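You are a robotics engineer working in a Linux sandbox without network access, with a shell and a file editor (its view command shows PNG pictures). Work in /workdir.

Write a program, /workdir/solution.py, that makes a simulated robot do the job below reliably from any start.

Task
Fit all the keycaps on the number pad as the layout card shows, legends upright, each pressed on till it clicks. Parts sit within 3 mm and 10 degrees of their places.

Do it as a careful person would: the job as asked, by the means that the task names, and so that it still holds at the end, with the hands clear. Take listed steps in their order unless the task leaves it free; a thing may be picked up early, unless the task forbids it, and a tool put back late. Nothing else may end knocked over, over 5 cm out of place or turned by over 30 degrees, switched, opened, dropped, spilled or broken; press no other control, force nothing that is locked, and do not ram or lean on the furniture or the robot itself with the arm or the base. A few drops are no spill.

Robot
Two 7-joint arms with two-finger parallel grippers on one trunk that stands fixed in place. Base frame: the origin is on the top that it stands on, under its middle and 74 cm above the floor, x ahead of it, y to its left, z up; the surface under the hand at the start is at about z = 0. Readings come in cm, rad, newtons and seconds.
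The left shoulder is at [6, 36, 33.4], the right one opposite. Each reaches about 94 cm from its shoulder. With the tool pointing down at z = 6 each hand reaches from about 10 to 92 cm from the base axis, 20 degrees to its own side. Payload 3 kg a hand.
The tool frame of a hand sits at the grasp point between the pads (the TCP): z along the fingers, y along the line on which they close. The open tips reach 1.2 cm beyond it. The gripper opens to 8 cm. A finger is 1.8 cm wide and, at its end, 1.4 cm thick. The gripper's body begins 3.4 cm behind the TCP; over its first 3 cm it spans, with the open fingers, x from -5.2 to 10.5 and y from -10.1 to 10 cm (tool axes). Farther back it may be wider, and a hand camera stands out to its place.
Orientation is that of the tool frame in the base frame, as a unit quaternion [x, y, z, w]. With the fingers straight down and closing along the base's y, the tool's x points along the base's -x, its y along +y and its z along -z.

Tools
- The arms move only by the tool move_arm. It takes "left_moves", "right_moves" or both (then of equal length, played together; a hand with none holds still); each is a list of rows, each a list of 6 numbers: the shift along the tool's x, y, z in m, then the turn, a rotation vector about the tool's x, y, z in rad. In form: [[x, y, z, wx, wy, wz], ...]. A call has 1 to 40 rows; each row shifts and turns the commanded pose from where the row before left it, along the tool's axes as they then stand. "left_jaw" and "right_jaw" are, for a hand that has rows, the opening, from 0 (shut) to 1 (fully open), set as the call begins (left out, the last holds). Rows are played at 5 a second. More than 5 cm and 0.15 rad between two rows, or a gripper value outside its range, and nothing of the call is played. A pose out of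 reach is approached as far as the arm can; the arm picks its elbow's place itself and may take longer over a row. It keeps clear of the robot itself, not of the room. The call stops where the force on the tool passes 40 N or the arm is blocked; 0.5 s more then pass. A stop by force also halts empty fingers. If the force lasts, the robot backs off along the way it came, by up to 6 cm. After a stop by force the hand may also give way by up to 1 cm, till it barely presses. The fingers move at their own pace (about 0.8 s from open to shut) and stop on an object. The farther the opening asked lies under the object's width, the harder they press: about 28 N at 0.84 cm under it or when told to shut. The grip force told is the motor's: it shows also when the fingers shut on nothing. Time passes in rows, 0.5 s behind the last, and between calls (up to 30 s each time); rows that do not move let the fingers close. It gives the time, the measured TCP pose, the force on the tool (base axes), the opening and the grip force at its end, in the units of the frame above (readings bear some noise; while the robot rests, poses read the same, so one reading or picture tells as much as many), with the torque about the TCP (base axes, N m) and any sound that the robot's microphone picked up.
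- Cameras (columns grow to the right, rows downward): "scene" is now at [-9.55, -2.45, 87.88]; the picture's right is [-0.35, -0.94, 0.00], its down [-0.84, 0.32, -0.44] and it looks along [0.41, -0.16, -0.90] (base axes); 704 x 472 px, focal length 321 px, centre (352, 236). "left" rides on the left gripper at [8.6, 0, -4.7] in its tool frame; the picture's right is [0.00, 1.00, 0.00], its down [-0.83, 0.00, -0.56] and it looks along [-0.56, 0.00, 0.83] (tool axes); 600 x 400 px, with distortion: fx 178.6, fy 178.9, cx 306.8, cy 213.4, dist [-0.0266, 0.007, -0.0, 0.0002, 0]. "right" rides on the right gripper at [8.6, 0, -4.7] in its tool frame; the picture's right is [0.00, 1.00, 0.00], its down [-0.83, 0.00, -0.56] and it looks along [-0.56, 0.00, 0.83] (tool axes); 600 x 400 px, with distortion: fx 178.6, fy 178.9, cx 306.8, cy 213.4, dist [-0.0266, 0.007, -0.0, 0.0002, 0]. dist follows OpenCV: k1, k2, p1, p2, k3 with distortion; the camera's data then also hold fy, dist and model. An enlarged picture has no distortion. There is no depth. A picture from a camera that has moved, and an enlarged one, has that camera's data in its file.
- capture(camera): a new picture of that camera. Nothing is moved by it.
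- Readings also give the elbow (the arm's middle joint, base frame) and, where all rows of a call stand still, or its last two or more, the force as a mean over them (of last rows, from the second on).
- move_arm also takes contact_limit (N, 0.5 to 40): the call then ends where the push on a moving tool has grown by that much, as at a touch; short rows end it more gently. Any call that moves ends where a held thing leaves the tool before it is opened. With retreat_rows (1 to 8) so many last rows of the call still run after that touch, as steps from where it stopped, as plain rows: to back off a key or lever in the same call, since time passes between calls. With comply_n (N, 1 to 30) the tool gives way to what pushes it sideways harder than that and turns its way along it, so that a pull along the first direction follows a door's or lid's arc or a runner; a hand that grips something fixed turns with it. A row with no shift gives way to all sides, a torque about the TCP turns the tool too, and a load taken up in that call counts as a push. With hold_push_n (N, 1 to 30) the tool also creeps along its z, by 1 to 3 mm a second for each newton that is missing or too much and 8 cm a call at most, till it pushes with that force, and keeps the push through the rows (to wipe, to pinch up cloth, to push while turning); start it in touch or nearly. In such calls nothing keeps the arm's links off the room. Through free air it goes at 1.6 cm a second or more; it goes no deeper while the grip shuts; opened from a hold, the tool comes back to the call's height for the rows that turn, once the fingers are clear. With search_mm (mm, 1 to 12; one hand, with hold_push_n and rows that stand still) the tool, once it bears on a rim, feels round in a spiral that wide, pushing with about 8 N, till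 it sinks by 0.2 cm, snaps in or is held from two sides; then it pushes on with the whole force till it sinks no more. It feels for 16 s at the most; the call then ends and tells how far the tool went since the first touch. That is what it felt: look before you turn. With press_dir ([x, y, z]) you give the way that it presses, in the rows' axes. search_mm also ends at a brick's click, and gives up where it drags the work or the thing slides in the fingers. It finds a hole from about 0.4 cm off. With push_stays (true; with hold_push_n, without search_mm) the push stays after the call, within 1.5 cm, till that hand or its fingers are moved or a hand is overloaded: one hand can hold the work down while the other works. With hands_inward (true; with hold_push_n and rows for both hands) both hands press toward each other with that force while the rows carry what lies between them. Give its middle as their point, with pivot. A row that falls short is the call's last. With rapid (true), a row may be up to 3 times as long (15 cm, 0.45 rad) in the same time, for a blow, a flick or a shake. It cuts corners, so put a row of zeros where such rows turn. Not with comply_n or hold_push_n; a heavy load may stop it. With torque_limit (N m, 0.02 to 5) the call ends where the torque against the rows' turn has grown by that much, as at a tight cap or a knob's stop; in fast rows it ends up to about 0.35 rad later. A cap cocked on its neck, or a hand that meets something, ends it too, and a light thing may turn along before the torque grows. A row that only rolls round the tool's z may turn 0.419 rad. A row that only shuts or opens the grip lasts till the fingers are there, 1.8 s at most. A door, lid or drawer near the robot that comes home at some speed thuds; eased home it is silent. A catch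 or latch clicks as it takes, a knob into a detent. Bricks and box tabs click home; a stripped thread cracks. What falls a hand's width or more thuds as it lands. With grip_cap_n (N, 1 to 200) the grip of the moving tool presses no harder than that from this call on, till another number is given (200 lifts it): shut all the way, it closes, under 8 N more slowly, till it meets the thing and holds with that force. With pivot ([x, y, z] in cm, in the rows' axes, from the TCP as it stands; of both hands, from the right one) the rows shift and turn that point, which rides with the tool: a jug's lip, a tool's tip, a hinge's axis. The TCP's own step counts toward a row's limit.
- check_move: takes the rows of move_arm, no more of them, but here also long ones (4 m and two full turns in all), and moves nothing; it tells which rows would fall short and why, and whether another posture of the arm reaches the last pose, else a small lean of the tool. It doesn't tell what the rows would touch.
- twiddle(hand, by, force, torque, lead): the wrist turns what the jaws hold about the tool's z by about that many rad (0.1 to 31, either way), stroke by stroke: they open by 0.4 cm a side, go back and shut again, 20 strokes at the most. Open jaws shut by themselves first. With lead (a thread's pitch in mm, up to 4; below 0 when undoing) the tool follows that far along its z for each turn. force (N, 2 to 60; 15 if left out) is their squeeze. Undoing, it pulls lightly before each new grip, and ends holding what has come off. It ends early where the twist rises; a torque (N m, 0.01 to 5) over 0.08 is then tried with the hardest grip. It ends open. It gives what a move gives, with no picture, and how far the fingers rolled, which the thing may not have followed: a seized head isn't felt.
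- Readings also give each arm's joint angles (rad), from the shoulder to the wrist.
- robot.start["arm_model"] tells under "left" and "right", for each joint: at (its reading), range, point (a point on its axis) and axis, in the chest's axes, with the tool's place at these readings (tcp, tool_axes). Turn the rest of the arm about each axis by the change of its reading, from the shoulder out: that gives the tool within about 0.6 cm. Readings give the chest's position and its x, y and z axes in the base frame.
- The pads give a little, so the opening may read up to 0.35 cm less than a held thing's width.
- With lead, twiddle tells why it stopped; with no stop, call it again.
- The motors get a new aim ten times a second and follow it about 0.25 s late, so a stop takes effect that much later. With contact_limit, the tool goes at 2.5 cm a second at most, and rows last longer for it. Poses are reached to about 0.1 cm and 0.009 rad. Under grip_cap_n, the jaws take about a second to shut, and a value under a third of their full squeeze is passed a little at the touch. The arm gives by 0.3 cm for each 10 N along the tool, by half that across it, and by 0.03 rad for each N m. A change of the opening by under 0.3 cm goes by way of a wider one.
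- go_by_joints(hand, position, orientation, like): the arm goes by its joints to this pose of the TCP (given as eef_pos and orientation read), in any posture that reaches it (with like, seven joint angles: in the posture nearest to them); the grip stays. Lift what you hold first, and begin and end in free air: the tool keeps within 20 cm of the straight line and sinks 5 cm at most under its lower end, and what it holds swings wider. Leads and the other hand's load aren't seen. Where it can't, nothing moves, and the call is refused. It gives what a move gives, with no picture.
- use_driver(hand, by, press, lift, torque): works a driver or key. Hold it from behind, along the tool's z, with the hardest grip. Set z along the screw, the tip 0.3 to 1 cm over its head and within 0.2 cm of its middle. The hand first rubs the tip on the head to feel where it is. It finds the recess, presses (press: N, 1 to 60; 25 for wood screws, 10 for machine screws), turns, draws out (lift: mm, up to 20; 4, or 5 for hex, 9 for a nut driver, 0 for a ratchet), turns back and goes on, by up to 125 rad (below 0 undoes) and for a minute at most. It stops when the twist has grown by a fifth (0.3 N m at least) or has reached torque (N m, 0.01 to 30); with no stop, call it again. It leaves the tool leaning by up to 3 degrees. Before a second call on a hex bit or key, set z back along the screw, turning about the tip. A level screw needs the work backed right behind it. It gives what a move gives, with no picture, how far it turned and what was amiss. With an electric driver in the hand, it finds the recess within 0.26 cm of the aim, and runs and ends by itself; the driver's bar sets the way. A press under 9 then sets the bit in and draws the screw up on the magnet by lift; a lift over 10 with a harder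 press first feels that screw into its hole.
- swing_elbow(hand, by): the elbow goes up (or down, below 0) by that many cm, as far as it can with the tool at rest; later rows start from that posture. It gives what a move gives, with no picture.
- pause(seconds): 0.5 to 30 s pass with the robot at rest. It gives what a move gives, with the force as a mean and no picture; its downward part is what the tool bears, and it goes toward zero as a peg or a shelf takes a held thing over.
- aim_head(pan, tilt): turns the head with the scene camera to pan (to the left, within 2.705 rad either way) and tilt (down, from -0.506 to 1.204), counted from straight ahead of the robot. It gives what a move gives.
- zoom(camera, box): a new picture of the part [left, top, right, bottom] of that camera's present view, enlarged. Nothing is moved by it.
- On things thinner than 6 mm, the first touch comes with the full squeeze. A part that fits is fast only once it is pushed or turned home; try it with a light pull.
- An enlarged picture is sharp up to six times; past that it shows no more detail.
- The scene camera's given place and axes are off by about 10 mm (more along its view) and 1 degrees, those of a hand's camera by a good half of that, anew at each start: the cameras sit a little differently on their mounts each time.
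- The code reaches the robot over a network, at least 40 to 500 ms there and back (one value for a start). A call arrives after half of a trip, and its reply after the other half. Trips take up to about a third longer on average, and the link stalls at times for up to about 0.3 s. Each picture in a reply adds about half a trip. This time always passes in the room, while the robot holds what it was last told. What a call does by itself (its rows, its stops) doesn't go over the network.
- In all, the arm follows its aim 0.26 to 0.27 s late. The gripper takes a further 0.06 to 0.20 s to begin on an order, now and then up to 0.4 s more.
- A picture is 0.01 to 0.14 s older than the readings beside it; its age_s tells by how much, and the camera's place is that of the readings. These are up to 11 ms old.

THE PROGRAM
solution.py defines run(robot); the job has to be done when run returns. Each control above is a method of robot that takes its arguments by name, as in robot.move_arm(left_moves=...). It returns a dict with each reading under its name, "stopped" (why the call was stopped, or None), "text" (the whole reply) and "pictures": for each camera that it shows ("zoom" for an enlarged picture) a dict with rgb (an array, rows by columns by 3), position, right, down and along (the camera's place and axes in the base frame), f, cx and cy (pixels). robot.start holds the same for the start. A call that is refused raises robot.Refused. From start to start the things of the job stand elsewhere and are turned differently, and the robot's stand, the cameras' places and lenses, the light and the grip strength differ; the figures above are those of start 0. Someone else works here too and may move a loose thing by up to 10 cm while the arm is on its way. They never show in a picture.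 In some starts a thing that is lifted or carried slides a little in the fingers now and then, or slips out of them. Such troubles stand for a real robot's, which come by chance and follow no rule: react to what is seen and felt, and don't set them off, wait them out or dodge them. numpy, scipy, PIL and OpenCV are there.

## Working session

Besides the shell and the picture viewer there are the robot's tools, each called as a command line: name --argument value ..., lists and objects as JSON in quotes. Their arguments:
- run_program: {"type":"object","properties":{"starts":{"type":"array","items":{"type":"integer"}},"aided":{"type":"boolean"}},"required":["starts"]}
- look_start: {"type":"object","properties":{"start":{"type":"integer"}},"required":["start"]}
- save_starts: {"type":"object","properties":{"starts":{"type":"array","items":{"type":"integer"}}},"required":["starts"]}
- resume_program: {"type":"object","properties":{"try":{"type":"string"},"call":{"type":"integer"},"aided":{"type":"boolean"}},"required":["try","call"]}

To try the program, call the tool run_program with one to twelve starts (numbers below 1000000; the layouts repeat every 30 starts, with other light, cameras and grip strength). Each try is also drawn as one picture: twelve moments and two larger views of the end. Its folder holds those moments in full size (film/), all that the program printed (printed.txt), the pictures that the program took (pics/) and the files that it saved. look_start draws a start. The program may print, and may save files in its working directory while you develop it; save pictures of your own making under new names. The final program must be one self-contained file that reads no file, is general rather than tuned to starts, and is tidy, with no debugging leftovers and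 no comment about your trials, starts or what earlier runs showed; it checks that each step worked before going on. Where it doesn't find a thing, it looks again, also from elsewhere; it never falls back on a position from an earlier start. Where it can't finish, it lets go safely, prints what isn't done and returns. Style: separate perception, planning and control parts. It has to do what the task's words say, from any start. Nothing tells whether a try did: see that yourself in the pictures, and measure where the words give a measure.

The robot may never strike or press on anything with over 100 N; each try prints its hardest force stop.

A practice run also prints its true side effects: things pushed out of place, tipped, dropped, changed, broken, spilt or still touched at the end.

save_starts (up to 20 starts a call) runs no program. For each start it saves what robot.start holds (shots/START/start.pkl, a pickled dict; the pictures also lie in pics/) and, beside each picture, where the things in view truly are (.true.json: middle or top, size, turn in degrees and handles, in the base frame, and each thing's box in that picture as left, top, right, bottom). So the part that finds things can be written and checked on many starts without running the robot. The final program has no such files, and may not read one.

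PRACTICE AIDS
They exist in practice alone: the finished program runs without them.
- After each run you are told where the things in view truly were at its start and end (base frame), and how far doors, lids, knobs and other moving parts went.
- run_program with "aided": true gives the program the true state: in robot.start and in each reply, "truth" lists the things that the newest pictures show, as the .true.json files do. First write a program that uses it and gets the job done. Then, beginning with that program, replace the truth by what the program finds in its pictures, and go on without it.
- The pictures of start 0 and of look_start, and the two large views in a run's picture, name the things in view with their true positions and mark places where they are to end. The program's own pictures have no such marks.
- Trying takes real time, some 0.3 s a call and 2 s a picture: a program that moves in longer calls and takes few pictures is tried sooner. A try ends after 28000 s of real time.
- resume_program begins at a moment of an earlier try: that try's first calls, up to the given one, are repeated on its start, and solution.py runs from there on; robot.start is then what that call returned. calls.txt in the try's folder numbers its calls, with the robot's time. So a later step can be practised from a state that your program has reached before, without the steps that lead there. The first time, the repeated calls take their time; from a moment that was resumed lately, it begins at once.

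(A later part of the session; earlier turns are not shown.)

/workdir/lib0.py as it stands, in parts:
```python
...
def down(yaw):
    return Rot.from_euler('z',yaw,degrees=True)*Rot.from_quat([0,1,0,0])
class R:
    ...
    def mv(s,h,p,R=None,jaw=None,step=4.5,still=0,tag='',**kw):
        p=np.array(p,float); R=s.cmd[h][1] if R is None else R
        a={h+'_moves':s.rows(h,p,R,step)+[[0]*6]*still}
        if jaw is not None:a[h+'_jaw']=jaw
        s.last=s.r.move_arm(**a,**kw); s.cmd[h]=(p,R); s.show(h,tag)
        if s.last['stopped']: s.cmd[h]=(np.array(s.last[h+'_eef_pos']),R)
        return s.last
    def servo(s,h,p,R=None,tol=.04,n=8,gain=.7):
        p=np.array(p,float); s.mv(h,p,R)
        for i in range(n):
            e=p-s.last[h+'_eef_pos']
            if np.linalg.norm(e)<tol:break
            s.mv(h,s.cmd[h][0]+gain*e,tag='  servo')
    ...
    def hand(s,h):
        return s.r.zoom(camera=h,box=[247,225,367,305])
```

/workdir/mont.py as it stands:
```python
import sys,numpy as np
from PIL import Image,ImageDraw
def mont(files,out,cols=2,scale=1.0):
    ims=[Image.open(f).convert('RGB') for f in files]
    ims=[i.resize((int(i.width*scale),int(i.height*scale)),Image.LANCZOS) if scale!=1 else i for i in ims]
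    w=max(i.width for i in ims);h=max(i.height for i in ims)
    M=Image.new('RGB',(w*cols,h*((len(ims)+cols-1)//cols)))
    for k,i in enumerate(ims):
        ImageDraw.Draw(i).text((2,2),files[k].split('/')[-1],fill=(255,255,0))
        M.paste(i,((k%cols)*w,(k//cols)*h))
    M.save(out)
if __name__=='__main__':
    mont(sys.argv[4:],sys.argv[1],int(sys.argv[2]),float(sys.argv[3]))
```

run_program --starts '[1]'

```text
start 1: the program ran to its end; ended at 54 s after 45 calls; force stops 0; side effects: none; picture: runs/008_start1/film.png
truly, at the start (base frame, cm): number pad middle [27.8, 3.5, 1.1], turned -90.0 degrees; num lock keycap middle [16.2, 23.0, 0.6], turned 180.0 degrees; slash keycap middle [11.3, 6.8, 0.6], turned -29.0 degrees; star keycap middle [42.4, -7.9, 0.6], turned 83.0 degrees; minus keycap middle [38.9, -0.9, 0.6], turned 103.0 degrees; seven keycap middle [32.1, -19.5, 1.0], turned 179.0 degrees; eight keycap middle [43.0, 12.8, 0.6], turned 95.0 degrees; nine keycap middle [33.4, 12.6, 1.0], turned -59.0 degrees; plus keycap middle [32.6, -9.1, 1.0], turned -85.0 degrees; four keycap middle [35.0, -30.5, 0.6], turned -173.0 degrees; five keycap middle [15.6, 12.4, 0.6], turned -148.0 degrees; six keycap middle [38.3, 6.9, 0.6], turned -85.0 degrees; one keycap middle [7.6, 13.8, 0.6], turned -14.0 degrees; two keycap middle [14.8, -3.8, 0.6], turned -56.0 degrees; three keycap middle [43.9, 26.3, 0.6], turned 169.0 degrees; enter keycap middle [35.6, 17.1, 1.0], turned 110.0 degrees
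truly, at the end (base frame, cm): number pad middle [27.8, 4.2, 1.1], turned -90.0 degrees; num lock keycap middle [16.2, 23.0, 0.6], turned 180.0 degrees; slash keycap middle [11.3, 6.8, 0.6], turned -29.0 degrees; star keycap middle [42.4, -7.9, 0.6], turned 83.0 degrees; minus keycap middle [38.9, -0.9, 0.6], turned 103.0 degrees; seven keycap middle [32.1, -19.5, 1.0], turned 179.0 degrees; eight keycap middle [43.0, 12.8, 0.6], turned 95.0 degrees; plus keycap middle [32.6, -9.1, 1.0], turned -85.0 degrees; four keycap middle [35.0, -30.5, 0.6], turned -173.0 degrees; five keycap middle [15.6, 12.4, 0.6], turned -148.0 degrees; six keycap middle [38.3, 6.9, 0.6], turned -85.0 degrees; one keycap middle [7.6, 13.8, 0.6], turned -14.0 degrees; two keycap middle [14.8, -3.8, 0.6], turned -56.0 degrees; three keycap middle [43.9, 26.3, 0.6], turned 169.0 degrees; enter keycap middle [35.6, 17.1, 1.0], turned 110.0 degrees; zero keycap middle [22.8, -13.2, 1.0], turned -94.0 degrees
d [27.35  2.46  4.39] pos [27.39, 2.56, 4.39] rot [ 0.    -0.004 -0.002] F [0.5, 0.1, -0.3] open 0.0 0.0 None 23.8 []
press cmd [27.35  2.46  4.29] pos [27.3, 2.53, 4.29] rot [ 0.002 -0.004 -0.002] F [-0.2, -0.3, 0.2] open 0.0 0.6 None 25.3 []
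press cmd [27.35  2.46  4.19] pos [27.39, 2.54, 4.16] rot [ 0.002 -0.004 -0.002] F [-0.6, -0.4, -0.6] open 0.0 0.3 None 26.8 []
press cmd [27.35  2.46  4.09] pos [27.39, 2.54, 4.16] rot [ 0.002 -0.004 -0.002] F [-1.2, -0.3, 0.2] open 0.0 0.1 None 28.4 []
press cmd [27.35  2.46  3.99] pos [27.41, 2.43, 3.94] rot [ 0.    -0.004 -0.002] F [-1.2, -0.3, -0.3] open 0.0 0.5 None 29.9 []
press cmd [27.35  2.46  3.89] pos [27.41, 2.43, 3.93] rot [ 0.002 -0.004 -0.002] F [-0.5, -1.1, -0.6] open 0.0 0.8 None 31.3 []
press cmd [27.35  2.46  3.79] pos [27.41, 2.43, 3.82] rot [ 0.    -0.004 -0.002] F [-0.8, 0.6, 0.1] open 0.0 0.2 None 33.0 []
press cmd [27.35  2.46  3.69] pos [27.41, 2.43, 3.76] rot [ 0.002 -0.004 -0.002] F [0.8, 0.3, -0.2] open 0.0 0.3 None 34.5 []
press cmd [27.35  2.46  3.59] pos [27.41, 2.44, 3.65] rot [ 0.002 -0.004 -0.002] F [-0.4, 0.2, -0.1] open 0.0 0.3 None 36.0 []
press cmd [27.35  2.46  3.49] pos [27.31, 2.43, 3.67] rot [ 0.    -0.004 -0.002] F [0.4, -0.4, 0.4] open 0.0 0.0 None 37.6 []
press cmd [27.35  2.46  3.39] pos [27.32, 2.42, 3.56] rot [ 0.002 -0.004 -0.002] F [0.4, 0.0, 0.2] open 0.0 0.1 None 39.1 []
press cmd [27.35  2.46  3.29] pos [27.32, 2.42, 3.5] rot [ 0.    -0.004 -0.002] F [-0.1, 1.6, 3.7] open 0.0 0.2 None 40.5 []
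press cmd [27.35  2.46  3.19] pos [27.3, 2.4, 3.5] rot [ 0.    -0.004 -0.002] F [0.7, 1.4, 5.8] open 0.0 0.2 None 42.2 []
press cmd [27.35  2.46  3.09] pos [27.3, 2.4, 3.5] rot [ 0.    -0.004 -0.002] F [-1.8, 2.6, 13.4] open 0.0 0.2 None 43.7 []
press cmd [27.35  2.46  2.99] pos [27.3, 2.4, 3.5] rot [ 0.    -0.004 -0.002] F [-3.0, 3.7, 16.2] open 0.0 0.2 None 45.2 []
press cmd [27.35  2.46  2.89] pos [27.3, 2.4, 3.5] rot [ 0.    -0.004 -0.002] F [-2.1, 4.8, 16.0] open 0.0 0.3 None 46.8 []
press cmd [27.35  2.46  2.79] pos [27.3, 2.4, 3.5] rot [-0.002 -0.004 -0.004] F [-4.2, 3.4, 21.2] open 0.0 0.7 None 48.3 []
ease cmd [27.35  2.46  3.09] pos [27.3, 2.4, 3.5] rot [-0.002 -0.004 -0.002] F [-1.6, 0.1, 11.5] open 0.0 0.0 None 49.8 []
open cmd [27.35  2.46  3.09] pos [27.31, 2.26, 3.54] rot [-0.002 -0.004 -0.004] F [-1.0, -3.2, 0.9] open 2.34 0.1 None 52.4 []
 cmd [27.38  2.52  6.05] pos [27.24, 2.62, 6.11] rot [ 0.    -0.004 -0.002] F [0.4, -0.4, 0.6] open 2.42 0.0 None 53.6 []
```

```bash
cd /workdir; cat runs/008_start1/printed.txt | cut -c1-175 | head -20;  python3 mont.py pics/m.png 3 0.6 $(ls runs/008_start1/pics/*zoom.png | head -3)
```

```text
 cmd [38.3  6.9  8. ] pos [37.92, 6.9, 8.05] rot [-0.004 -0.002 -0.005] F [0.1, -0.3, 0.1] open 2.82 0.0 None 2.9 []
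 cmd [38.3  6.9  3.5] pos [38.26, 6.82, 3.54] rot [ 0.     0.    -0.003] F [-0.8, 0.1, 0.5] open 2.82 0.0 None 5.3 []
 cmd [38.3  6.9  2. ] pos [38.38, 6.96, 2.11] rot [-0.002 -0.    -0.003] F [-0.1, -1.8, -0.4] open 2.82 0.0 None 7.0 []
 cmd [38.3  6.9  2. ] pos [38.37, 6.97, 2.09] rot [ 0.     0.    -0.003] F [0.3, 0.0, 0.1] open 2.82 0.3 None 7.9 []
  servo cmd [38.25  6.85  1.94] pos [38.3, 6.86, 2.07] rot [ 0.     0.    -0.003] F [-0.2, -0.2, 0.6] open 2.82 0.1 None 8.7 []
  servo cmd [38.25  6.88  1.89] pos [38.3, 6.86, 1.94] rot [-0.002 -0.    -0.003] F [-1.0, 0.0, 0.9] open 2.82 0.1 None 9.6 []
  servo cmd [38.25  6.91  1.93] pos [38.37, 6.88, 2.07] rot [-0.002 -0.    -0.003] F [0.2, 0.3, 0.4] open 2.82 0.1 None 10.5 []
  servo cmd [38.2   6.92  1.88] pos [38.27, 6.89, 1.94] rot [ 0.     0.    -0.003] F [0.2, 0.2, 0.3] open 2.82 0.1 None 11.3 []
grip cmd [38.2   6.92  1.88] pos [38.29, 6.85, 2.05] rot [-0.002 -0.    -0.003] F [0.5, 0.0, 1.7] open 1.37 4.7 None 14.4 []
 cmd [38.3  6.9  7. ] pos [38.32, 6.95, 3.06] rot [-0.002 -0.002 -0.003] F [-1.3, 0.4, -0.3] open 0.0 0.2 stopped in row 3 (left hand): the held thing left the tool; the comma
 cmd [27.38  2.52  6.05] pos [27.24, 2.46, 6.07] rot [ 0.002 -0.006 -0.002] F [-0.1, -0.2, 0.3] open 0.0 0.1 None 17.8 []
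 cmd [27.38  2.52  4.55] pos [27.3, 2.59, 4.51] rot [ 0.002 -0.002 -0.002] F [1.4, 0.3, -0.2] open 0.0 0.3 None 18.7 []
  servo cmd [27.43  2.47  4.58] pos [27.47, 2.51, 4.63] rot [ 0.    -0.004 -0.002] F [0.3, -0.3, 0.1] open 0.0 0.3 None 19.5 []
  servo cmd [27.36  2.47  4.52] pos [27.34, 2.53, 4.5] rot [ 0.002 -0.004 -0.002] F [0.6, -0.4, 0.8] open 0.0 0.0 None 20.4 []
  servo cmd [27.39  2.47  4.56] pos [27.43, 2.53, 4.65] rot [ 0.    -0.004 -0.002] F [-0.5, -0.2, -0.2] open 0.0 0.5 None 21.3 []
  servo cmd [27.35  2.46  4.49] pos [27.38, 2.52, 4.5] rot [ 0.002 -0.004 -0.002] F [0.4, -0.7, 1.0] open 0.0 0.4 None 22.1 []
press cmd [27.35  2.46  4.39] pos [27.39, 2.56, 4.39] rot [ 0.    -0.004 -0.002] F [0.5, 0.1, -0.3] open 0.0 0.0 None 23.8 []
press cmd [27.35  2.46  4.29] pos [27.3, 2.53, 4.29] rot [ 0.002 -0.004 -0.002] F [-0.2, -0.3, 0.2] open 0.0 0.6 None 25.3 []
press cmd [27.35  2.46  4.19] pos [27.39, 2.54, 4.16] rot [ 0.002 -0.004 -0.002] F [-0.6, -0.4, -0.6] open 0.0 0.3 None 26.8 []
press cmd [27.35  2.46  4.09] pos [27.39, 2.54, 4.16] rot [ 0.002 -0.004 -0.002] F [-1.2, -0.3, 0.2] open 0.0 0.1 None 28.4 []
```

View /workdir/pics/m.png

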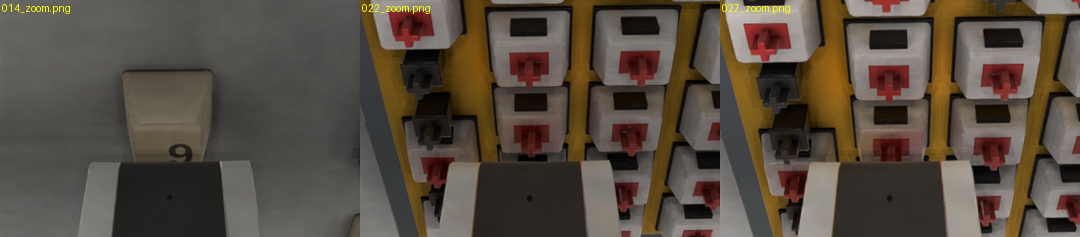

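```bash
cd /workdir; cat lib0.py > solution.py; cat >> solution.py <<'EOF'
def run(robot):
    r=R(robot); h='left'
    R.show=lambda s,h,tag='':None
    def six():
        return [t for t in r.last['truth'] if t['name']=='six keycap'][0]
    r.mv(h,[38.3,6.9,8],down(5),jaw=.35)
    rng=np.random.default_rng(int(robot.start['pictures']['scene']['f']*10))
    P=[(tip,cap) for tip in(.55,.7,.85) for cap in (2,3.5,5,7.5)]
    for k in rng.permutation(len(P)):
        tip,cap=P[k]
        t=six(); x,y,_=t['centre']; yaw=(t['yaw']+45)%90-45
        if t['tilt']>5: print('tilted');break
        r.mv(h,[x,y,3.5],down(yaw),step=1,jaw=.35)
        r.mv(h,[x,y,1.2+tip],step=.3)
        r.servo(h,[x,y,1.2+tip],tol=.07,n=2)
        z0=r.last[h+'_eef_pos'][2]
        L=r.mv(h,r.cmd[h][0],jaw=0,still=6,grip_cap_n=cap)
        a=(L[h+'_eef_pos'][2],L[h+'_opening'],L[h+'_gripper_force'],L[h+'_wrist_force'][2]); c=r.cmd[h][0]
        L=r.mv(h,[x,y,7],step=1)
        b=(L[h+'_eef_pos'][2],L[h+'_opening'],L[h+'_gripper_force'])
        if not L['stopped']: L=r.mv(h,[x-8,y,8],down(yaw+40),step=3)
        if not L['stopped']: L=r.mv(h,[x,y,7],down(yaw),step=3)
        print(tip,cap,z0,a,b,(L[h+'_opening'],L[h+'_gripper_force']),'LOST' if L['stopped'] else 'ok',L['t'])
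        if not L['stopped']:
            r.hand(h)
            r.mv(h,c+[0,0,.2],step=.6)
            r.mv(h,r.cmd[h][0],jaw=.35,still=3)
        r.mv(h,r.cmd[h][0]*[1,1,0]+[0,0,5],jaw=.35,step=1)
        r.last=robot.capture(camera='left')
EOF
```

```text
(no output)
```

run_program --starts '[1,31,61,91]' --aided true

```text
start 1: the program ran to its end; ended at 132 s after 102 calls; force stops 0; side effects: none; picture: runs/009_start1/film.png
truly, at the start (base frame, cm): number pad middle [27.8, 3.5, 1.1], turned -90.0 degrees; num lock keycap middle [16.2, 23.0, 0.6], turned 180.0 degrees; slash keycap middle [11.3, 6.8, 0.6], turned -29.0 degrees; star keycap middle [42.4, -7.9, 0.6], turned 83.0 degrees; minus keycap middle [38.9, -0.9, 0.6], turned 103.0 degrees; seven keycap middle [32.1, -19.5, 1.0], turned 179.0 degrees; eight keycap middle [43.0, 12.8, 0.6], turned 95.0 degrees; nine keycap middle [33.4, 12.6, 1.0], turned -59.0 degrees; plus keycap middle [32.6, -9.1, 1.0], turned -85.0 degrees; four keycap middle [35.0, -30.5, 0.6], turned -173.0 degrees; five keycap middle [15.6, 12.4, 0.6], turned -148.0 degrees; six keycap middle [38.3, 6.9, 0.6], turned -85.0 degrees; one keycap middle [7.6, 13.8, 0.6], turned -14.0 degrees; two keycap middle [14.8, -3.8, 0.6], turned -56.0 degrees; three keycap middle [43.9, 26.3, 0.6], turned 169.0 degrees; enter keycap middle [35.6, 17.1, 1.0], turned 110.0 degrees
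truly, at the end (base frame, cm): number pad middle [27.8, 3.5, 1.1], turned -90.0 degrees; num lock keycap middle [16.2, 23.0, 0.6], turned 180.0 degrees; slash keycap middle [11.3, 6.8, 0.6], turned -29.0 degrees; star keycap middle [42.4, -7.9, 0.6], turned 83.0 degrees; minus keycap middle [38.9, -0.9, 0.6], turned 103.0 degrees; seven keycap middle [32.1, -19.5, 1.0], turned 179.0 degrees; eight keycap middle [43.0, 12.8, 0.6], turned 95.0 degrees; nine keycap middle [33.4, 12.6, 1.0], turned -59.0 degrees; plus keycap middle [32.6, -9.1, 1.0], turned -85.0 degrees; four keycap middle [35.0, -30.5, 0.6], turned -173.0 degrees; five keycap middle [15.6, 12.4, 0.6], turned -148.0 degrees; six keycap middle [38.3, 7.1, 0.6], turned -85.0 degrees; one keycap middle [7.6, 13.8, 0.6], turned -14.0 degrees; two keycap middle [14.8, -3.8, 0.6], turned -56.0 degrees; three keycap middle [43.9, 26.3, 0.6], turned 169.0 degrees; enter keycap middle [35.6, 17.1, 1.0], turned 110.0 degrees
0.7 3.5 1.86 (1.93, 1.45, 4.7, 1.9) (3.11, 0.08, 0.0) (0.08, 0.0) LOST 14.0
0.55 7.5 1.74 (1.84, 1.47, 6.1, 2.3) (3.11, 0.01, 0.0) (0.01, 0.0) LOST 25.1
0.55 5 1.78 (1.81, 1.5, 3.3, 1.2) (3.07, 0.0, 0.1) (0.0, 0.1) LOST 36.0
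0.85 2 2.01 (2.04, 1.39, 2.8, 1.5) (3.13, 0.0, 0.1) (0.0, 0.1) LOST 46.0
0.85 7.5 2.06 (2.16, 1.29, 6.5, 1.8) (3.22, 0.02, 9.6) (0.02, 9.6) LOST 55.0
0.55 2 1.69 (1.73, 1.54, 3.0, 1.6) (2.92, 0.0, 3.3) (0.0, 3.3) LOST 66.5
0.55 3.5 1.7 (1.73, 1.54, 2.7, 1.7) (2.97, 0.64, 0.1) (0.64, 0.1) LOST 78.0
0.7 2 1.95 (1.95, 1.46, 3.1, 1.1) (3.22, 0.07, 0.1) (0.07, 0.1) LOST 88.7
0.85 5 2.12 (2.17, 1.34, 5.1, 2.1) (3.27, 0.01, 3.1) (0.01, 3.1) LOST 99.5
0.85 3.5 2.06 (2.11, 1.34, 4.1, 1.6) (3.21, 0.0, 0.0) (0.0, 0.0) LOST 109.6
0.7 5 1.95 (2.01, 1.42, 5.3, 2.1) (3.13, 0.0, 0.0) (0.0, 0.0) LOST 120.8
0.7 7.5 1.85 (1.96, 1.42, 6.0, 2.5) (3.09, 0.01, 2.5) (0.01, 2.5) LOST 130.3

start 31: the program crashed; ended at 4 s after 3 calls; force stops 2, the hardest at 49 N; side effects: none; picture: runs/009_start31/film.png
truly, at the start (base frame, cm): number pad middle [27.8, 3.5, 1.1], turned -90.0 degrees; num lock keycap middle [16.2, 23.0, 0.6], turned 180.0 degrees; slash keycap middle [11.3, 6.8, 0.6], turned -29.0 degrees; star keycap middle [42.4, -7.9, 0.6], turned 83.0 degrees; minus keycap middle [38.9, -0.9, 0.6], turned 103.0 degrees; seven keycap middle [32.1, -19.5, 1.0], turned 179.0 degrees; eight keycap middle [43.0, 12.8, 0.6], turned 95.0 degrees; nine keycap middle [33.4, 12.6, 1.0], turned -59.0 degrees; plus keycap middle [32.6, -9.1, 1.0], turned -85.0 degrees; four keycap middle [35.0, -30.5, 0.6], turned -173.0 degrees; five keycap middle [15.6, 12.4, 0.6], turned -148.0 degrees; six keycap middle [38.3, 6.9, 0.6], turned -85.0 degrees; one keycap middle [7.6, 13.8, 0.6], turned -14.0 degrees; two keycap middle [14.8, -3.8, 0.6], turned -56.0 degrees; three keycap middle [43.9, 26.3, 0.6], turned 169.0 degrees; enter keycap middle [35.6, 17.1, 1.0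], turned 110.0 degrees
truly, at the end (base frame, cm): number pad middle [27.8, 3.5, 1.1], turned -90.0 degrees; num lock keycap middle [16.2, 23.0, 0.6], turned 180.0 degrees; slash keycap middle [11.3, 6.8, 0.6], turned -29.0 degrees; star keycap middle [41.6, -8.2, 0.6], turned 96.0 degrees; minus keycap middle [38.9, -0.9, 0.6], turned 103.0 degrees; seven keycap middle [32.1, -19.5, 1.0], turned 179.0 degrees; eight keycap middle [38.3, 9.7, 0.7], turned 84.0 degrees; nine keycap middle [31.0, 12.2, 1.0], turned -66.0 degrees; plus keycap middle [32.6, -9.1, 1.0], turned -85.0 degrees; four keycap middle [35.0, -30.5, 0.6], turned -173.0 degrees; five keycap middle [15.6, 12.4, 0.6], turned -148.0 degrees; six keycap middle [38.3, 6.9, 0.6], turned -85.0 degrees; one keycap middle [7.6, 13.8, 0.6], turned -14.0 degrees; two keycap middle [14.8, -3.8, 0.6], turned -56.0 degrees; three keycap middle [43.9, 26.3, 0.6], turned 169.0 degrees; enter keycap middle [33.7, 16.5, 1.0], turned 102.0 degrees
Traceback (most recent call last):
  File "solution.py", line 62, in run
    r.mv(h,[x,y,1.2+tip],step=.3)
    ~~~~^^^^^^^^^^^^^^^^^^^^^^^^^
  File "solution.py", line 34, in mv
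    s.last=s.r.move_arm(**a,**kw); s.cmd[h]=(p,R); s.show(h,tag)
           ~~~~~~~~~~~~^^^^^^^^^^
Refused: the rows must be a list of 1 to 40 entries

start 61: the program ran to its end; ended at 121 s after 98 calls; force stops 0; side effects: none; picture: runs/009_start61/film.png
truly, at the start (base frame, cm): number pad middle [27.8, 3.5, 1.1], turned -90.0 degrees; num lock keycap middle [16.2, 23.0, 0.6], turned -180.0 degrees; slash keycap middle [11.3, 6.8, 0.6], turned -29.0 degrees; star keycap middle [42.4, -7.9, 0.6], turned 83.0 degrees; minus keycap middle [38.9, -0.9, 0.6], turned 103.0 degrees; seven keycap middle [32.1, -19.5, 1.0], turned 179.0 degrees; eight keycap middle [43.0, 12.8, 0.6], turned 95.0 degrees; nine keycap middle [33.4, 12.6, 1.0], turned -59.0 degrees; plus keycap middle [32.6, -9.1, 1.0], turned -85.0 degrees; four keycap middle [35.0, -30.5, 0.6], turned -173.0 degrees; five keycap middle [15.6, 12.4, 0.6], turned -148.0 degrees; six keycap middle [38.3, 6.9, 0.6], turned -85.0 degrees; one keycap middle [7.6, 13.8, 0.6], turned -14.0 degrees; two keycap middle [14.8, -3.8, 0.6], turned -56.0 degrees; three keycap middle [43.9, 26.3, 0.6], turned 169.0 degrees; enter keycap middle [35.6, 17.1, 1.0], turned 110.0 degrees
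truly, at the end (base frame, cm): number pad middle [27.8, 3.5, 1.1], turned -90.0 degrees; num lock keycap middle [16.2, 23.0, 0.6], turned -180.0 degrees; slash keycap middle [11.3, 6.8, 0.6], turned -29.0 degrees; star keycap middle [42.4, -7.9, 0.6], turned 83.0 degrees; minus keycap middle [38.9, -0.9, 0.6], turned 103.0 degrees; seven keycap middle [32.1, -19.5, 1.0], turned 179.0 degrees; eight keycap middle [43.0, 12.8, 0.6], turned 95.0 degrees; nine keycap middle [33.4, 12.6, 1.0], turned -59.0 degrees; plus keycap middle [32.6, -9.1, 1.0], turned -85.0 degrees; four keycap middle [35.0, -30.5, 0.6], turned -173.0 degrees; five keycap middle [15.6, 12.4, 0.6], turned -148.0 degrees; six keycap middle [38.3, 7.1, 0.6], turned -85.0 degrees; one keycap middle [7.6, 13.8, 0.6], turned -14.0 degrees; two keycap middle [14.8, -3.8, 0.6], turned -56.0 degrees; three keycap middle [43.9, 26.3, 0.6], turned 169.0 degrees; enter keycap middle [35.6, 17.1, 1.0], turned 110.0 degrees
0.55 5 1.73 (1.86, 1.47, 8.1, 3.1) (3.26, 0.17, 0.1) (0.17, 0.1) LOST 11.5
0.7 2 1.93 (1.97, 1.42, 4.4, 2.2) (3.15, 0.02, 0.2) (0.02, 0.2) LOST 21.8
0.7 5 1.85 (1.89, 1.45, 5.8, 2.1) (3.17, 0.5, 0.1) (0.5, 0.1) LOST 32.2
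0.7 7.5 1.86 (1.96, 1.39, 6.1, 2.9) (3.21, 0.3, 0.2) (0.3, 0.2) LOST 42.6
0.55 3.5 1.8 (1.76, 1.54, 3.2, 1.6) (2.89, 0.51, 0.1) (0.51, 0.1) LOST 53.7
0.85 5 2.0 (2.08, 1.37, 4.8, 2.8) (3.23, 0.22, 2.0) (0.22, 2.0) LOST 64.2
0.55 2 1.78 (1.82, 1.52, 4.2, 2.2) (3.04, 0.0, 7.6) (0.0, 7.6) LOST 73.8
0.7 3.5 1.93 (1.97, 1.42, 5.2, 2.4) (3.16, 0.03, 0.1) (0.03, 0.1) LOST 82.8
0.85 3.5 2.1 (2.17, 1.32, 6.0, 3.0) (3.32, 0.02, 0.0) (0.02, 0.0) LOST 92.0
0.85 2 2.06 (2.11, 1.36, 4.5, 1.9) (3.25, 0.01, 0.1) (0.01, 0.1) LOST 101.9
0.55 7.5 1.73 (1.77, 1.48, 5.8, 2.3) (3.28, 0.02, 12.2) (0.02, 12.2) LOST 110.8
0.85 7.5 2.07 (2.09, 1.35, 4.9, 2.4) (3.27, 0.99, 0.2) (0.99, 0.2) LOST 120.3

start 91: the program ran to its end; ended at 138 s after 97 calls; force stops 0; side effects: none; picture: runs/009_start91/film.png
truly, at the start (base frame, cm): number pad middle [27.8, 3.5, 1.1], turned -90.0 degrees; num lock keycap middle [16.2, 23.0, 0.6], turned 180.0 degrees; slash keycap middle [11.3, 6.8, 0.6], turned -29.0 degrees; star keycap middle [42.4, -7.9, 0.6], turned 83.0 degrees; minus keycap middle [38.9, -0.9, 0.6], turned 103.0 degrees; seven keycap middle [32.1, -19.5, 1.0], turned 179.0 degrees; eight keycap middle [43.0, 12.8, 0.6], turned 95.0 degrees; nine keycap middle [33.4, 12.6, 1.0], turned -59.0 degrees; plus keycap middle [32.6, -9.1, 1.0], turned -85.0 degrees; four keycap middle [35.0, -30.5, 0.6], turned -173.0 degrees; five keycap middle [15.6, 12.4, 0.6], turned -148.0 degrees; six keycap middle [38.3, 6.9, 0.6], turned -85.0 degrees; one keycap middle [7.6, 13.8, 0.6], turned -14.0 degrees; two keycap middle [14.8, -3.8, 0.6], turned -56.0 degrees; three keycap middle [43.9, 26.3, 0.6], turned 169.0 degrees; enter keycap middle [35.6, 17.1, 1.0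], turned 110.0 degrees
truly, at the end (base frame, cm): number pad middle [27.8, 3.5, 1.1], turned -90.0 degrees; num lock keycap middle [16.2, 23.0, 0.6], turned 180.0 degrees; slash keycap middle [11.3, 6.8, 0.6], turned -29.0 degrees; star keycap middle [42.4, -7.9, 0.6], turned 83.0 degrees; minus keycap middle [38.9, -0.9, 0.6], turned 103.0 degrees; seven keycap middle [32.1, -19.5, 1.0], turned 179.0 degrees; eight keycap middle [43.0, 12.8, 0.6], turned 95.0 degrees; nine keycap middle [33.4, 12.6, 1.0], turned -59.0 degrees; plus keycap middle [32.6, -9.1, 1.0], turned -85.0 degrees; four keycap middle [35.0, -30.5, 0.6], turned -173.0 degrees; five keycap middle [15.6, 12.4, 0.6], turned -148.0 degrees; six keycap middle [38.3, 7.1, 0.6], turned -85.0 degrees; one keycap middle [7.6, 13.8, 0.6], turned -14.0 degrees; two keycap middle [14.8, -3.8, 0.6], turned -56.0 degrees; three keycap middle [43.9, 26.3, 0.6], turned 169.0 degrees; enter keycap middle [35.6, 17.1, 1.0], turned 110.0 degrees
0.7 7.5 1.9 (1.99, 1.37, 6.1, 3.5) (3.08, 0.01, 0.1) (0.01, 0.1) LOST 11.4
0.7 3.5 1.86 (1.88, 1.5, 2.0, 0.5) (2.93, 0.72, 3.4) (0.72, 3.4) LOST 21.8
0.7 2 1.9 (1.92, 1.45, 3.5, 1.7) (3.17, 0.0, 13.1) (0.0, 13.1) LOST 32.2
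0.55 3.5 1.75 (1.78, 1.5, 3.3, 0.6) (3.06, 0.02, 6.8) (0.02, 6.8) LOST 44.4
0.85 5 2.1 (2.13, 1.33, 4.0, 1.6) (3.37, 0.03, 0.0) (0.03, 0.0) LOST 55.3
0.7 5 1.82 (1.91, 1.44, 5.5, 2.7) (3.48, 0.33, 0.3) (0.33, 0.3) LOST 67.6
0.85 7.5 1.99 (2.15, 1.31, 6.7, 3.2) (3.3, 0.03, 21.0) (0.03, 21.0) LOST 79.7
0.55 5 1.68 (1.73, 1.54, 3.3, 2.2) (2.95, 0.0, 0.0) (0.0, 0.0) LOST 92.1
0.85 3.5 2.01 (2.09, 1.38, 3.5, 2.1) (3.1, 0.01, 0.0) (0.01, 0.0) LOST 104.4
0.85 2 2.02 (2.09, 1.37, 4.2, 1.7) (3.29, 0.0, 10.2) (0.0, 10.2) LOST 116.0
0.55 7.5 1.79 (1.85, 1.44, 4.4, 2.0) (3.27, 0.0, 0.1) (0.0, 0.1) LOST 126.3
0.55 2 1.77 (1.81, 1.5, 4.0, 1.8) (3.02, 0.53, 0.1) (0.53, 0.1) LOST 136.7
```

```bash
cd /workdir; python3 - <<'EOF'
s=open('solution.py').read()
s=s.replace("P=[(tip,cap) for tip in(.55,.7,.85) for cap in (2,3.5,5,7.5)]","P=[(tip,cap,st) for tip in(.6,.85) for cap in (2,5,7.5) for st in (.1,.25,.5)]")
s=s.replace("tip,cap=P[k]","tip,cap,st=P[k]")
s=s.replace("""        L=r.mv(h,[x,y,7],step=1)
        b=(L[h+'_eef_pos'][2],L[h+'_opening'],L[h+'_gripper_force'])
""","""        L=r.mv(h,c+[0,0,1],step=st)
        b=(L[h+'_eef_pos'][2],L[h+'_opening'],L[h+'_gripper_force'])
        if not L['stopped']: L=r.mv(h,[x,y,7],step=2)
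        b+=(L[h+'_eef_pos'][2],L[h+'_opening'],L[h+'_gripper_force'])
""")
s=s.replace("print(tip,cap,z0","print(tip,cap,st,z0")
s=s.replace("            r.hand(h)\n            r.mv(h,c+","            r.mv(h,c+")
open('solution.py','w').write(s)
EOF
python3 -c "
from PIL import Image
im=Image.open('runs/009_start31/film.png');print(im.size); im.resize((im.width*2//3,im.height*2//3)).save('pics/m.png')"
```

```text
(1280, 1000)
```

View /workdir/pics/m.png

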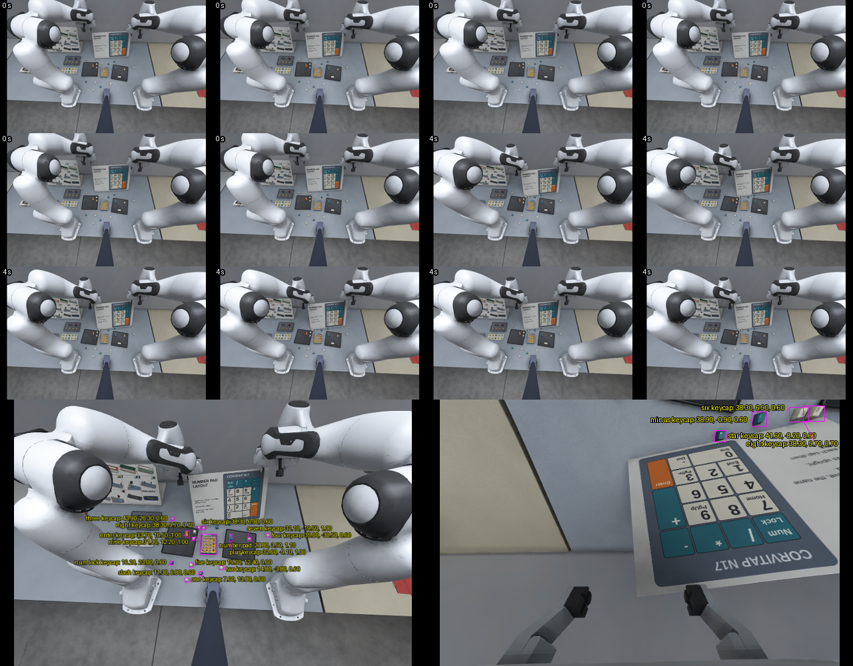

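run_program --starts '[1]' --aided true

```text
start 1: the program ran to its end; ended at 202 s after 147 calls; force stops 0; side effects: none; picture: runs/010_start1/film.png
truly, at the start (base frame, cm): number pad middle [27.8, 3.5, 1.1], turned -90.0 degrees; num lock keycap middle [16.2, 23.0, 0.6], turned 180.0 degrees; slash keycap middle [11.3, 6.8, 0.6], turned -29.0 degrees; star keycap middle [42.4, -7.9, 0.6], turned 83.0 degrees; minus keycap middle [38.9, -0.9, 0.6], turned 103.0 degrees; seven keycap middle [32.1, -19.5, 1.0], turned 179.0 degrees; eight keycap middle [43.0, 12.8, 0.6], turned 95.0 degrees; nine keycap middle [33.4, 12.6, 1.0], turned -59.0 degrees; plus keycap middle [32.6, -9.1, 1.0], turned -85.0 degrees; four keycap middle [35.0, -30.5, 0.6], turned -173.0 degrees; five keycap middle [15.6, 12.4, 0.6], turned -148.0 degrees; six keycap middle [38.3, 6.9, 0.6], turned -85.0 degrees; one keycap middle [7.6, 13.8, 0.6], turned -14.0 degrees; two keycap middle [14.8, -3.8, 0.6], turned -56.0 degrees; three keycap middle [43.9, 26.3, 0.6], turned 169.0 degrees; enter keycap middle [35.6, 17.1, 1.0], turned 110.0 degrees
truly, at the end (base frame, cm): number pad middle [27.8, 3.5, 1.1], turned -90.0 degrees; num lock keycap middle [16.2, 23.0, 0.6], turned 180.0 degrees; slash keycap middle [11.3, 6.8, 0.6], turned -29.0 degrees; star keycap middle [42.4, -7.9, 0.6], turned 83.0 degrees; minus keycap middle [38.9, -0.9, 0.6], turned 103.0 degrees; seven keycap middle [32.1, -19.5, 1.0], turned 179.0 degrees; eight keycap middle [43.0, 12.8, 0.6], turned 95.0 degrees; nine keycap middle [33.4, 12.6, 1.0], turned -59.0 degrees; plus keycap middle [32.6, -9.1, 1.0], turned -85.0 degrees; four keycap middle [35.0, -30.5,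 0.6], turned -173.0 degrees; five keycap middle [15.6, 12.4, 0.6], turned -148.0 degrees; six keycap middle [38.5, 6.7, 0.6], turned -87.0 degrees; one keycap middle [7.6, 13.8, 0.6], turned -14.0 degrees; two keycap middle [14.8, -3.8, 0.6], turned -56.0 degrees; three keycap middle [43.9, 26.3, 0.6], turned 169.0 degrees; enter keycap middle [35.6, 17.1, 1.0], turned 110.0 degrees
0.85 7.5 0.1 1.99 (2.08, 1.35, 6.4, 3.1) (2.41, 0.0, 16.4, 2.41, 0.0, 16.4) (0.0, 16.4) LOST 14.5
0.85 2 0.25 2.01 (2.04, 1.41, 2.7, 0.8) (2.6, 0.32, 0.7, 2.6, 0.32, 0.7) (0.32, 0.7) LOST 24.2
0.85 7.5 0.25 2.12 (2.19, 1.28, 6.0, 3.7) (2.42, 0.0, 7.5, 2.42, 0.0, 7.5) (0.0, 7.5) LOST 35.4
0.6 2 0.5 1.79 (1.81, 1.51, 2.0, 0.8) (2.66, 0.75, 0.5, 2.66, 0.75, 0.5) (0.75, 0.5) LOST 46.5
0.85 7.5 0.5 2.08 (2.11, 1.34, 6.2, 3.4) (2.71, 0.0, 4.8, 2.71, 0.0, 4.8) (0.0, 4.8) LOST 57.0
0.85 5 0.25 2.06 (2.15, 1.33, 4.4, 2.4) (2.6, 0.0, 3.6, 2.6, 0.0, 3.6) (0.0, 3.6) LOST 67.5
0.6 7.5 0.1 1.8 (1.88, 1.44, 5.7, 3.5) (2.41, 0.01, 15.5, 2.41, 0.01, 15.5) (0.01, 15.5) LOST 78.7
0.85 5 0.1 2.0 (2.17, 1.33, 5.0, 3.0) (2.45, 0.0, 0.0, 2.45, 0.0, 0.0) (0.0, 0.0) LOST 90.3
0.6 2 0.25 1.8 (1.8, 1.52, 2.7, 1.1) (2.58, 0.52, 0.1, 2.58, 0.52, 0.1) (0.52, 0.1) LOST 101.0
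0.6 5 0.1 1.76 (1.81, 1.47, 4.1, 1.8) (2.36, 0.01, 0.1, 2.36, 0.01, 0.1) (0.01, 0.1) LOST 112.2
0.6 2 0.1 1.85 (1.84, 1.49, 3.0, 1.7) (2.41, 0.0, 2.8, 2.41, 0.0, 2.8) (0.0, 2.8) LOST 124.9
0.6 7.5 0.5 1.73 (1.82, 1.46, 5.9, 1.6) (2.64, 0.0, 7.6, 2.64, 0.0, 7.6) (0.0, 7.6) LOST 136.3
0.85 2 0.5 2.1 (2.1, 1.37, 3.0, 1.0) (2.87, 0.53, 0.1, 2.87, 0.53, 0.1) (0.53, 0.1) LOST 146.1
0.6 7.5 0.25 1.74 (1.85, 1.45, 6.1, 2.8) (2.54, 0.0, 6.8, 2.54, 0.0, 6.8) (0.0, 6.8) LOST 158.3
0.85 5 0.5 2.01 (2.11, 1.35, 4.8, 2.1) (2.65, 0.0, 2.0, 2.65, 0.0, 2.0) (0.0, 2.0) LOST 169.7
0.6 5 0.5 1.81 (1.86, 1.46, 3.8, 2.5) (2.76, 0.0, 0.0, 2.76, 0.0, 0.0) (0.0, 0.0) LOST 179.5
0.6 5 0.25 1.82 (1.86, 1.46, 3.9, 2.2) (2.6, 0.02, 0.0, 2.6, 0.02, 0.0) (0.02, 0.0) LOST 189.7
0.85 2 0.1 2.09 (2.09, 1.43, 1.4, 0.9) (2.39, 0.18, 0.0, 2.39, 0.18, 0.0) (0.18, 0.0) LOST 200.1
```

```bash
cd /workdir; cat lib0.py > solution.py; cat >> solution.py <<'EOF'
def run(robot):
    r=R(robot); h='left'
    R.show=lambda s,h,tag='':None
    def six():
        return [t for t in r.last['truth'] if t['name']=='six keycap'][0]
    r.mv(h,[38.3,6.9,8],down(5),jaw=.35)
    # tip, dx, force cap, under (None: shut), wait rows
    P=[(.8,0,5,None,6),(.8,.3,5,None,6),(.8,-.3,5,None,6),(.8,.5,5,None,6),(.8,0,5,None,30),(.8,0,200,.05,6),(.8,0,200,.1,6),(.8,0,200,.2,6),(.8,0,200,.3,6),(.6,0,200,.1,6),(.6,0,200,.2,6),(.6,0,200,.4,6),(.2,0,5,None,6),(.2,0,15,None,6),(.2,0,200,None,6),(.8,0,5,None,6),(.8,0,5,None,6)]
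    for tip,dx,cap,under,wait in P:
        t=six(); x,y,_=t['centre']; yaw=(t['yaw']+45)%90-45; x+=dx
        if t['tilt']>5: print('tilted');break
        r.mv(h,[x,y,3.5],down(yaw),step=1,jaw=.35)
        r.mv(h,[x,y,1.2+tip],step=.3)
        r.servo(h,[x,y,1.2+tip],tol=.07,n=2)
        z0=r.last[h+'_eef_pos'][2]
        jaw=0 if under is None else (1.8-.48*(z0-1.2)-under)/8
        L=r.mv(h,r.cmd[h][0],jaw=jaw,still=wait,grip_cap_n=cap)
        a=(L[h+'_eef_pos'][2],L[h+'_opening'],L[h+'_gripper_force'],L[h+'_wrist_force'][2]); c=r.cmd[h][0]
        L=r.mv(h,c+[0,0,1.5],step=.5)
        b=(L[h+'_eef_pos'][2],L[h+'_opening'],L[h+'_gripper_force'])
        if not L['stopped']: L=r.mv(h,[x,y,7],step=2,still=10)
        b+=(L[h+'_eef_pos'][2],L[h+'_opening'],L[h+'_gripper_force'])
        r.last=robot.capture(camera='left')
        print(tip,dx,cap,under,wait,round(jaw*8,2),z0,a,b,'LOST' if L['stopped'] else 'ok',six()['centre'],six()['tilt'])
        if not L['stopped']:
            r.hand(h)
            r.mv(h,c+[0,0,.2],step=.6)
            r.mv(h,r.cmd[h][0],jaw=.35,still=3)
        r.mv(h,r.cmd[h][0]*[1,1,0]+[0,0,5],jaw=.35,step=1)
        r.last=robot.capture(camera='left')
EOF
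```

```text
(no output)
```

run_program --starts '[1]' --aided true

```text
start 1: the program ran to its end; ended at 244 s after 192 calls; force stops 0; side effects: none; picture: runs/011_start1/film.png
truly, at the start (base frame, cm): number pad middle [27.8, 3.5, 1.1], turned -90.0 degrees; num lock keycap middle [16.2, 23.0, 0.6], turned 180.0 degrees; slash keycap middle [11.3, 6.8, 0.6], turned -29.0 degrees; star keycap middle [42.4, -7.9, 0.6], turned 83.0 degrees; minus keycap middle [38.9, -0.9, 0.6], turned 103.0 degrees; seven keycap middle [32.1, -19.5, 1.0], turned 179.0 degrees; eight keycap middle [43.0, 12.8, 0.6], turned 95.0 degrees; nine keycap middle [33.4, 12.6, 1.0], turned -59.0 degrees; plus keycap middle [32.6, -9.1, 1.0], turned -85.0 degrees; four keycap middle [35.0, -30.5, 0.6], turned -173.0 degrees; five keycap middle [15.6, 12.4, 0.6], turned -148.0 degrees; six keycap middle [38.3, 6.9, 0.6], turned -85.0 degrees; one keycap middle [7.6, 13.8, 0.6], turned -14.0 degrees; two keycap middle [14.8, -3.8, 0.6], turned -56.0 degrees; three keycap middle [43.9, 26.3, 0.6], turned 169.0 degrees; enter keycap middle [35.6, 17.1, 1.0], turned 110.0 degrees
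truly, at the end (base frame, cm): number pad middle [27.8, 3.5, 1.1], turned -90.0 degrees; num lock keycap middle [16.2, 23.0, 0.6], turned 180.0 degrees; slash keycap middle [11.3, 6.8, 0.6], turned -29.0 degrees; star keycap middle [42.4, -7.9, 0.6], turned 83.0 degrees; minus keycap middle [38.9, -0.9, 0.6], turned 103.0 degrees; seven keycap middle [32.1, -19.5, 1.0], turned 179.0 degrees; eight keycap middle [43.0, 12.8, 0.6], turned 95.0 degrees; nine keycap middle [33.4, 12.6, 1.0], turned -59.0 degrees; plus keycap middle [32.6, -9.1, 1.0], turned -85.0 degrees; four keycap middle [35.0, -30.5, 0.6], turned -173.0 degrees; five keycap middle [15.6, 12.4, 0.6], turned -148.0 degrees; six keycap middle [38.0, 6.6, 0.6], turned -85.0 degrees; one keycap middle [7.6, 13.8, 0.6], turned -14.0 degrees; two keycap middle [14.8, -3.8, 0.6], turned -56.0 degrees; three keycap middle [43.9, 26.3, 0.6], turned 169.0 degrees; enter keycap middle [35.6, 17.1, 1.0], turned 110.0 degrees
0.8 0 5 None 6 0 1.95 (1.98, 1.46, 2.8, 0.8) (2.93, 0.0, 16.4, 2.93, 0.0, 16.4) LOST [38.3, 6.8, 0.6] 0
0.8 0.3 5 None 6 0 1.99 (1.98, 1.44, 5.3, 0.6) (3.61, 1.44, 5.2, 6.83, 1.44, 5.6) ok [38.2, 6.7, 5.4] 0
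0.8 -0.3 5 None 6 0 1.98 (2.05, 1.36, 5.0, 1.9) (2.78, 0.02, 0.1, 2.78, 0.02, 0.1) LOST [38.3, 6.8, 0.6] 0
0.8 0.5 5 None 6 0 2.07 (2.09, 1.38, 5.6, 1.3) (3.48, 1.38, 5.5, 7.04, 1.38, 5.5) ok [38.4, 6.8, 5.5] 1
0.8 0 5 None 30 0 1.96 (2.03, 1.38, 5.3, 2.2) (2.92, 0.06, 0.1, 2.92, 0.06, 0.1) LOST [38.3, 7.1, 0.6] 0
0.8 0 200 0.05 6 1.34 2.05 (2.16, 1.39, 1.4, 0.3) (3.7, 1.34, 0.0, 7.07, 1.34, 0.1) ok [38.3, 7.0, 0.6] 0
0.8 0 200 0.1 6 1.32 1.99 (2.26, 1.34, 1.2, 1.1) (3.74, 1.23, 0.1, 6.97, 1.23, 0.0) ok [38.4, 6.6, 0.6] 0
0.8 0 200 0.2 6 1.2 2.03 (2.16, 1.33, 5.3, 2.9) (2.79, 1.45, 0.4, 2.79, 1.45, 0.4) LOST [38.3, 7.2, 0.6] 0
0.8 0 200 0.3 6 1.11 2.02 (2.18, 1.32, 8.0, 4.0) (2.71, 0.93, 0.1, 2.71, 0.93, 0.1) LOST [38.3, 7.1, 0.6] 0
0.6 0 200 0.1 6 1.42 1.78 (1.84, 1.53, 1.0, 0.0) (3.19, 1.4, 0.1, 6.9, 1.4, 0.0) ok [38.4, 7.1, 0.6] 0
0.6 0 200 0.2 6 1.33 1.76 (1.84, 1.46, 4.3, 1.4) (2.62, 2.64, 0.2, 2.62, 2.64, 0.2) LOST [38.4, 7.2, 0.6] 0
0.6 0 200 0.4 6 1.15 1.73 (1.96, 1.39, 9.7, 4.0) (2.68, 1.49, 0.1, 2.68, 1.49, 0.1) LOST [38.4, 7.1, 0.6] 0
0.2 0 5 None 6 0 1.34 (1.45, 1.66, 5.5, 2.7) (2.61, 0.12, 0.0, 2.61, 0.12, 0.0) LOST [38.3, 7.0, 0.6] 0
0.2 0 15 None 6 0 1.39 (1.63, 1.52, 12.8, 5.7) (2.95, 1.52, 11.9, 6.94, 1.52, 12.2) ok [38.2, 7.1, 5.9] 1
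0.2 0 200 None 6 0 1.42 (1.61, 1.5, 20.7, 6.1) (2.91, 1.48, 21.0, 6.98, 1.48, 20.7) ok [37.9, 7.0, 5.9] 2
0.8 0 5 None 6 0 1.92 (1.96, 1.43, 3.7, 1.6) (2.76, 0.01, 4.1, 2.76, 0.01, 4.1) LOST [38.0, 6.6, 0.6] 0
0.8 0 5 None 6 0 2.03 (2.08, 1.39, 5.2, 1.8) (2.71, 0.02, 1.8, 2.71, 0.02, 1.8) LOST [38.0, 6.6, 0.6] 0
```

```bash
cd /workdir; cat lib0.py > solution.py; cat >> solution.py <<'EOF'
def run(robot):
    r=R(robot); h='left'
    R.show=lambda s,h,tag='':None
    def six():
        return [t for t in r.last['truth'] if t['name']=='six keycap'][0]
    r.mv(h,[38.3,6.9,8],down(5),jaw=.35)
    P=[(.8,dx,5,0,0) for dx in (-.8,-.6,-.5,-.4,-.2,.1,.2,.3,.4,.5,.6,.8)]+[(.8,0,5,p,0) for p in (-20,-10,-4,4,10,20)]+[(.8,0,5,0,q) for q in (-5,5)]+[(.8,dx,c,0,0) for dx in (.45,-.45) for c in (2,12,25)]
    for tip,dx,cap,pitch,roll in P:
        t=six(); x,y,_=t['centre']; yaw=(t['yaw']+45)%90-45
        if t['tilt']>5: print('tilted');break
        Rr=down(yaw)*Rot.from_euler('yx',[pitch,roll],degrees=True)
        p=np.array([x,y,tip])+Rr.apply([-dx,0,-1.2])
        r.mv(h,p+[0,0,1.5],Rr,step=1,jaw=.35)
        r.mv(h,p,step=.3)
        r.servo(h,p,tol=.07,n=2)
        z0=r.last[h+'_eef_pos'][2]
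        L=r.mv(h,r.cmd[h][0],jaw=0,still=6,grip_cap_n=cap)
        real=Rr.inv().apply(np.array([x,y,tip])-L[h+'_eef_pos'])[0].round(2)
        a=(L[h+'_eef_pos'][2],L[h+'_opening'],L[h+'_gripper_force'],L[h+'_wrist_force'][2]); c=r.cmd[h][0]
        L=r.mv(h,c+[0,0,4],step=1)
        b=(L[h+'_eef_pos'][2],L[h+'_opening'],L[h+'_gripper_force'])
        if not L['stopped']:
            r.last=r.hand(h); b+=(six()['centre'],six()['tilt'])
            r.mv(h,c+[0,0,.2],step=1)
            r.mv(h,r.cmd[h][0],jaw=.35,still=3)
        print(tip,dx,real,cap,pitch,roll,z0,a,b,'LOST' if L['stopped'] else 'ok')
        r.mv(h,r.cmd[h][0]*[1,1,0]+[0,0,4],jaw=.35,step=1)
EOF
```

```text
(no output)
```

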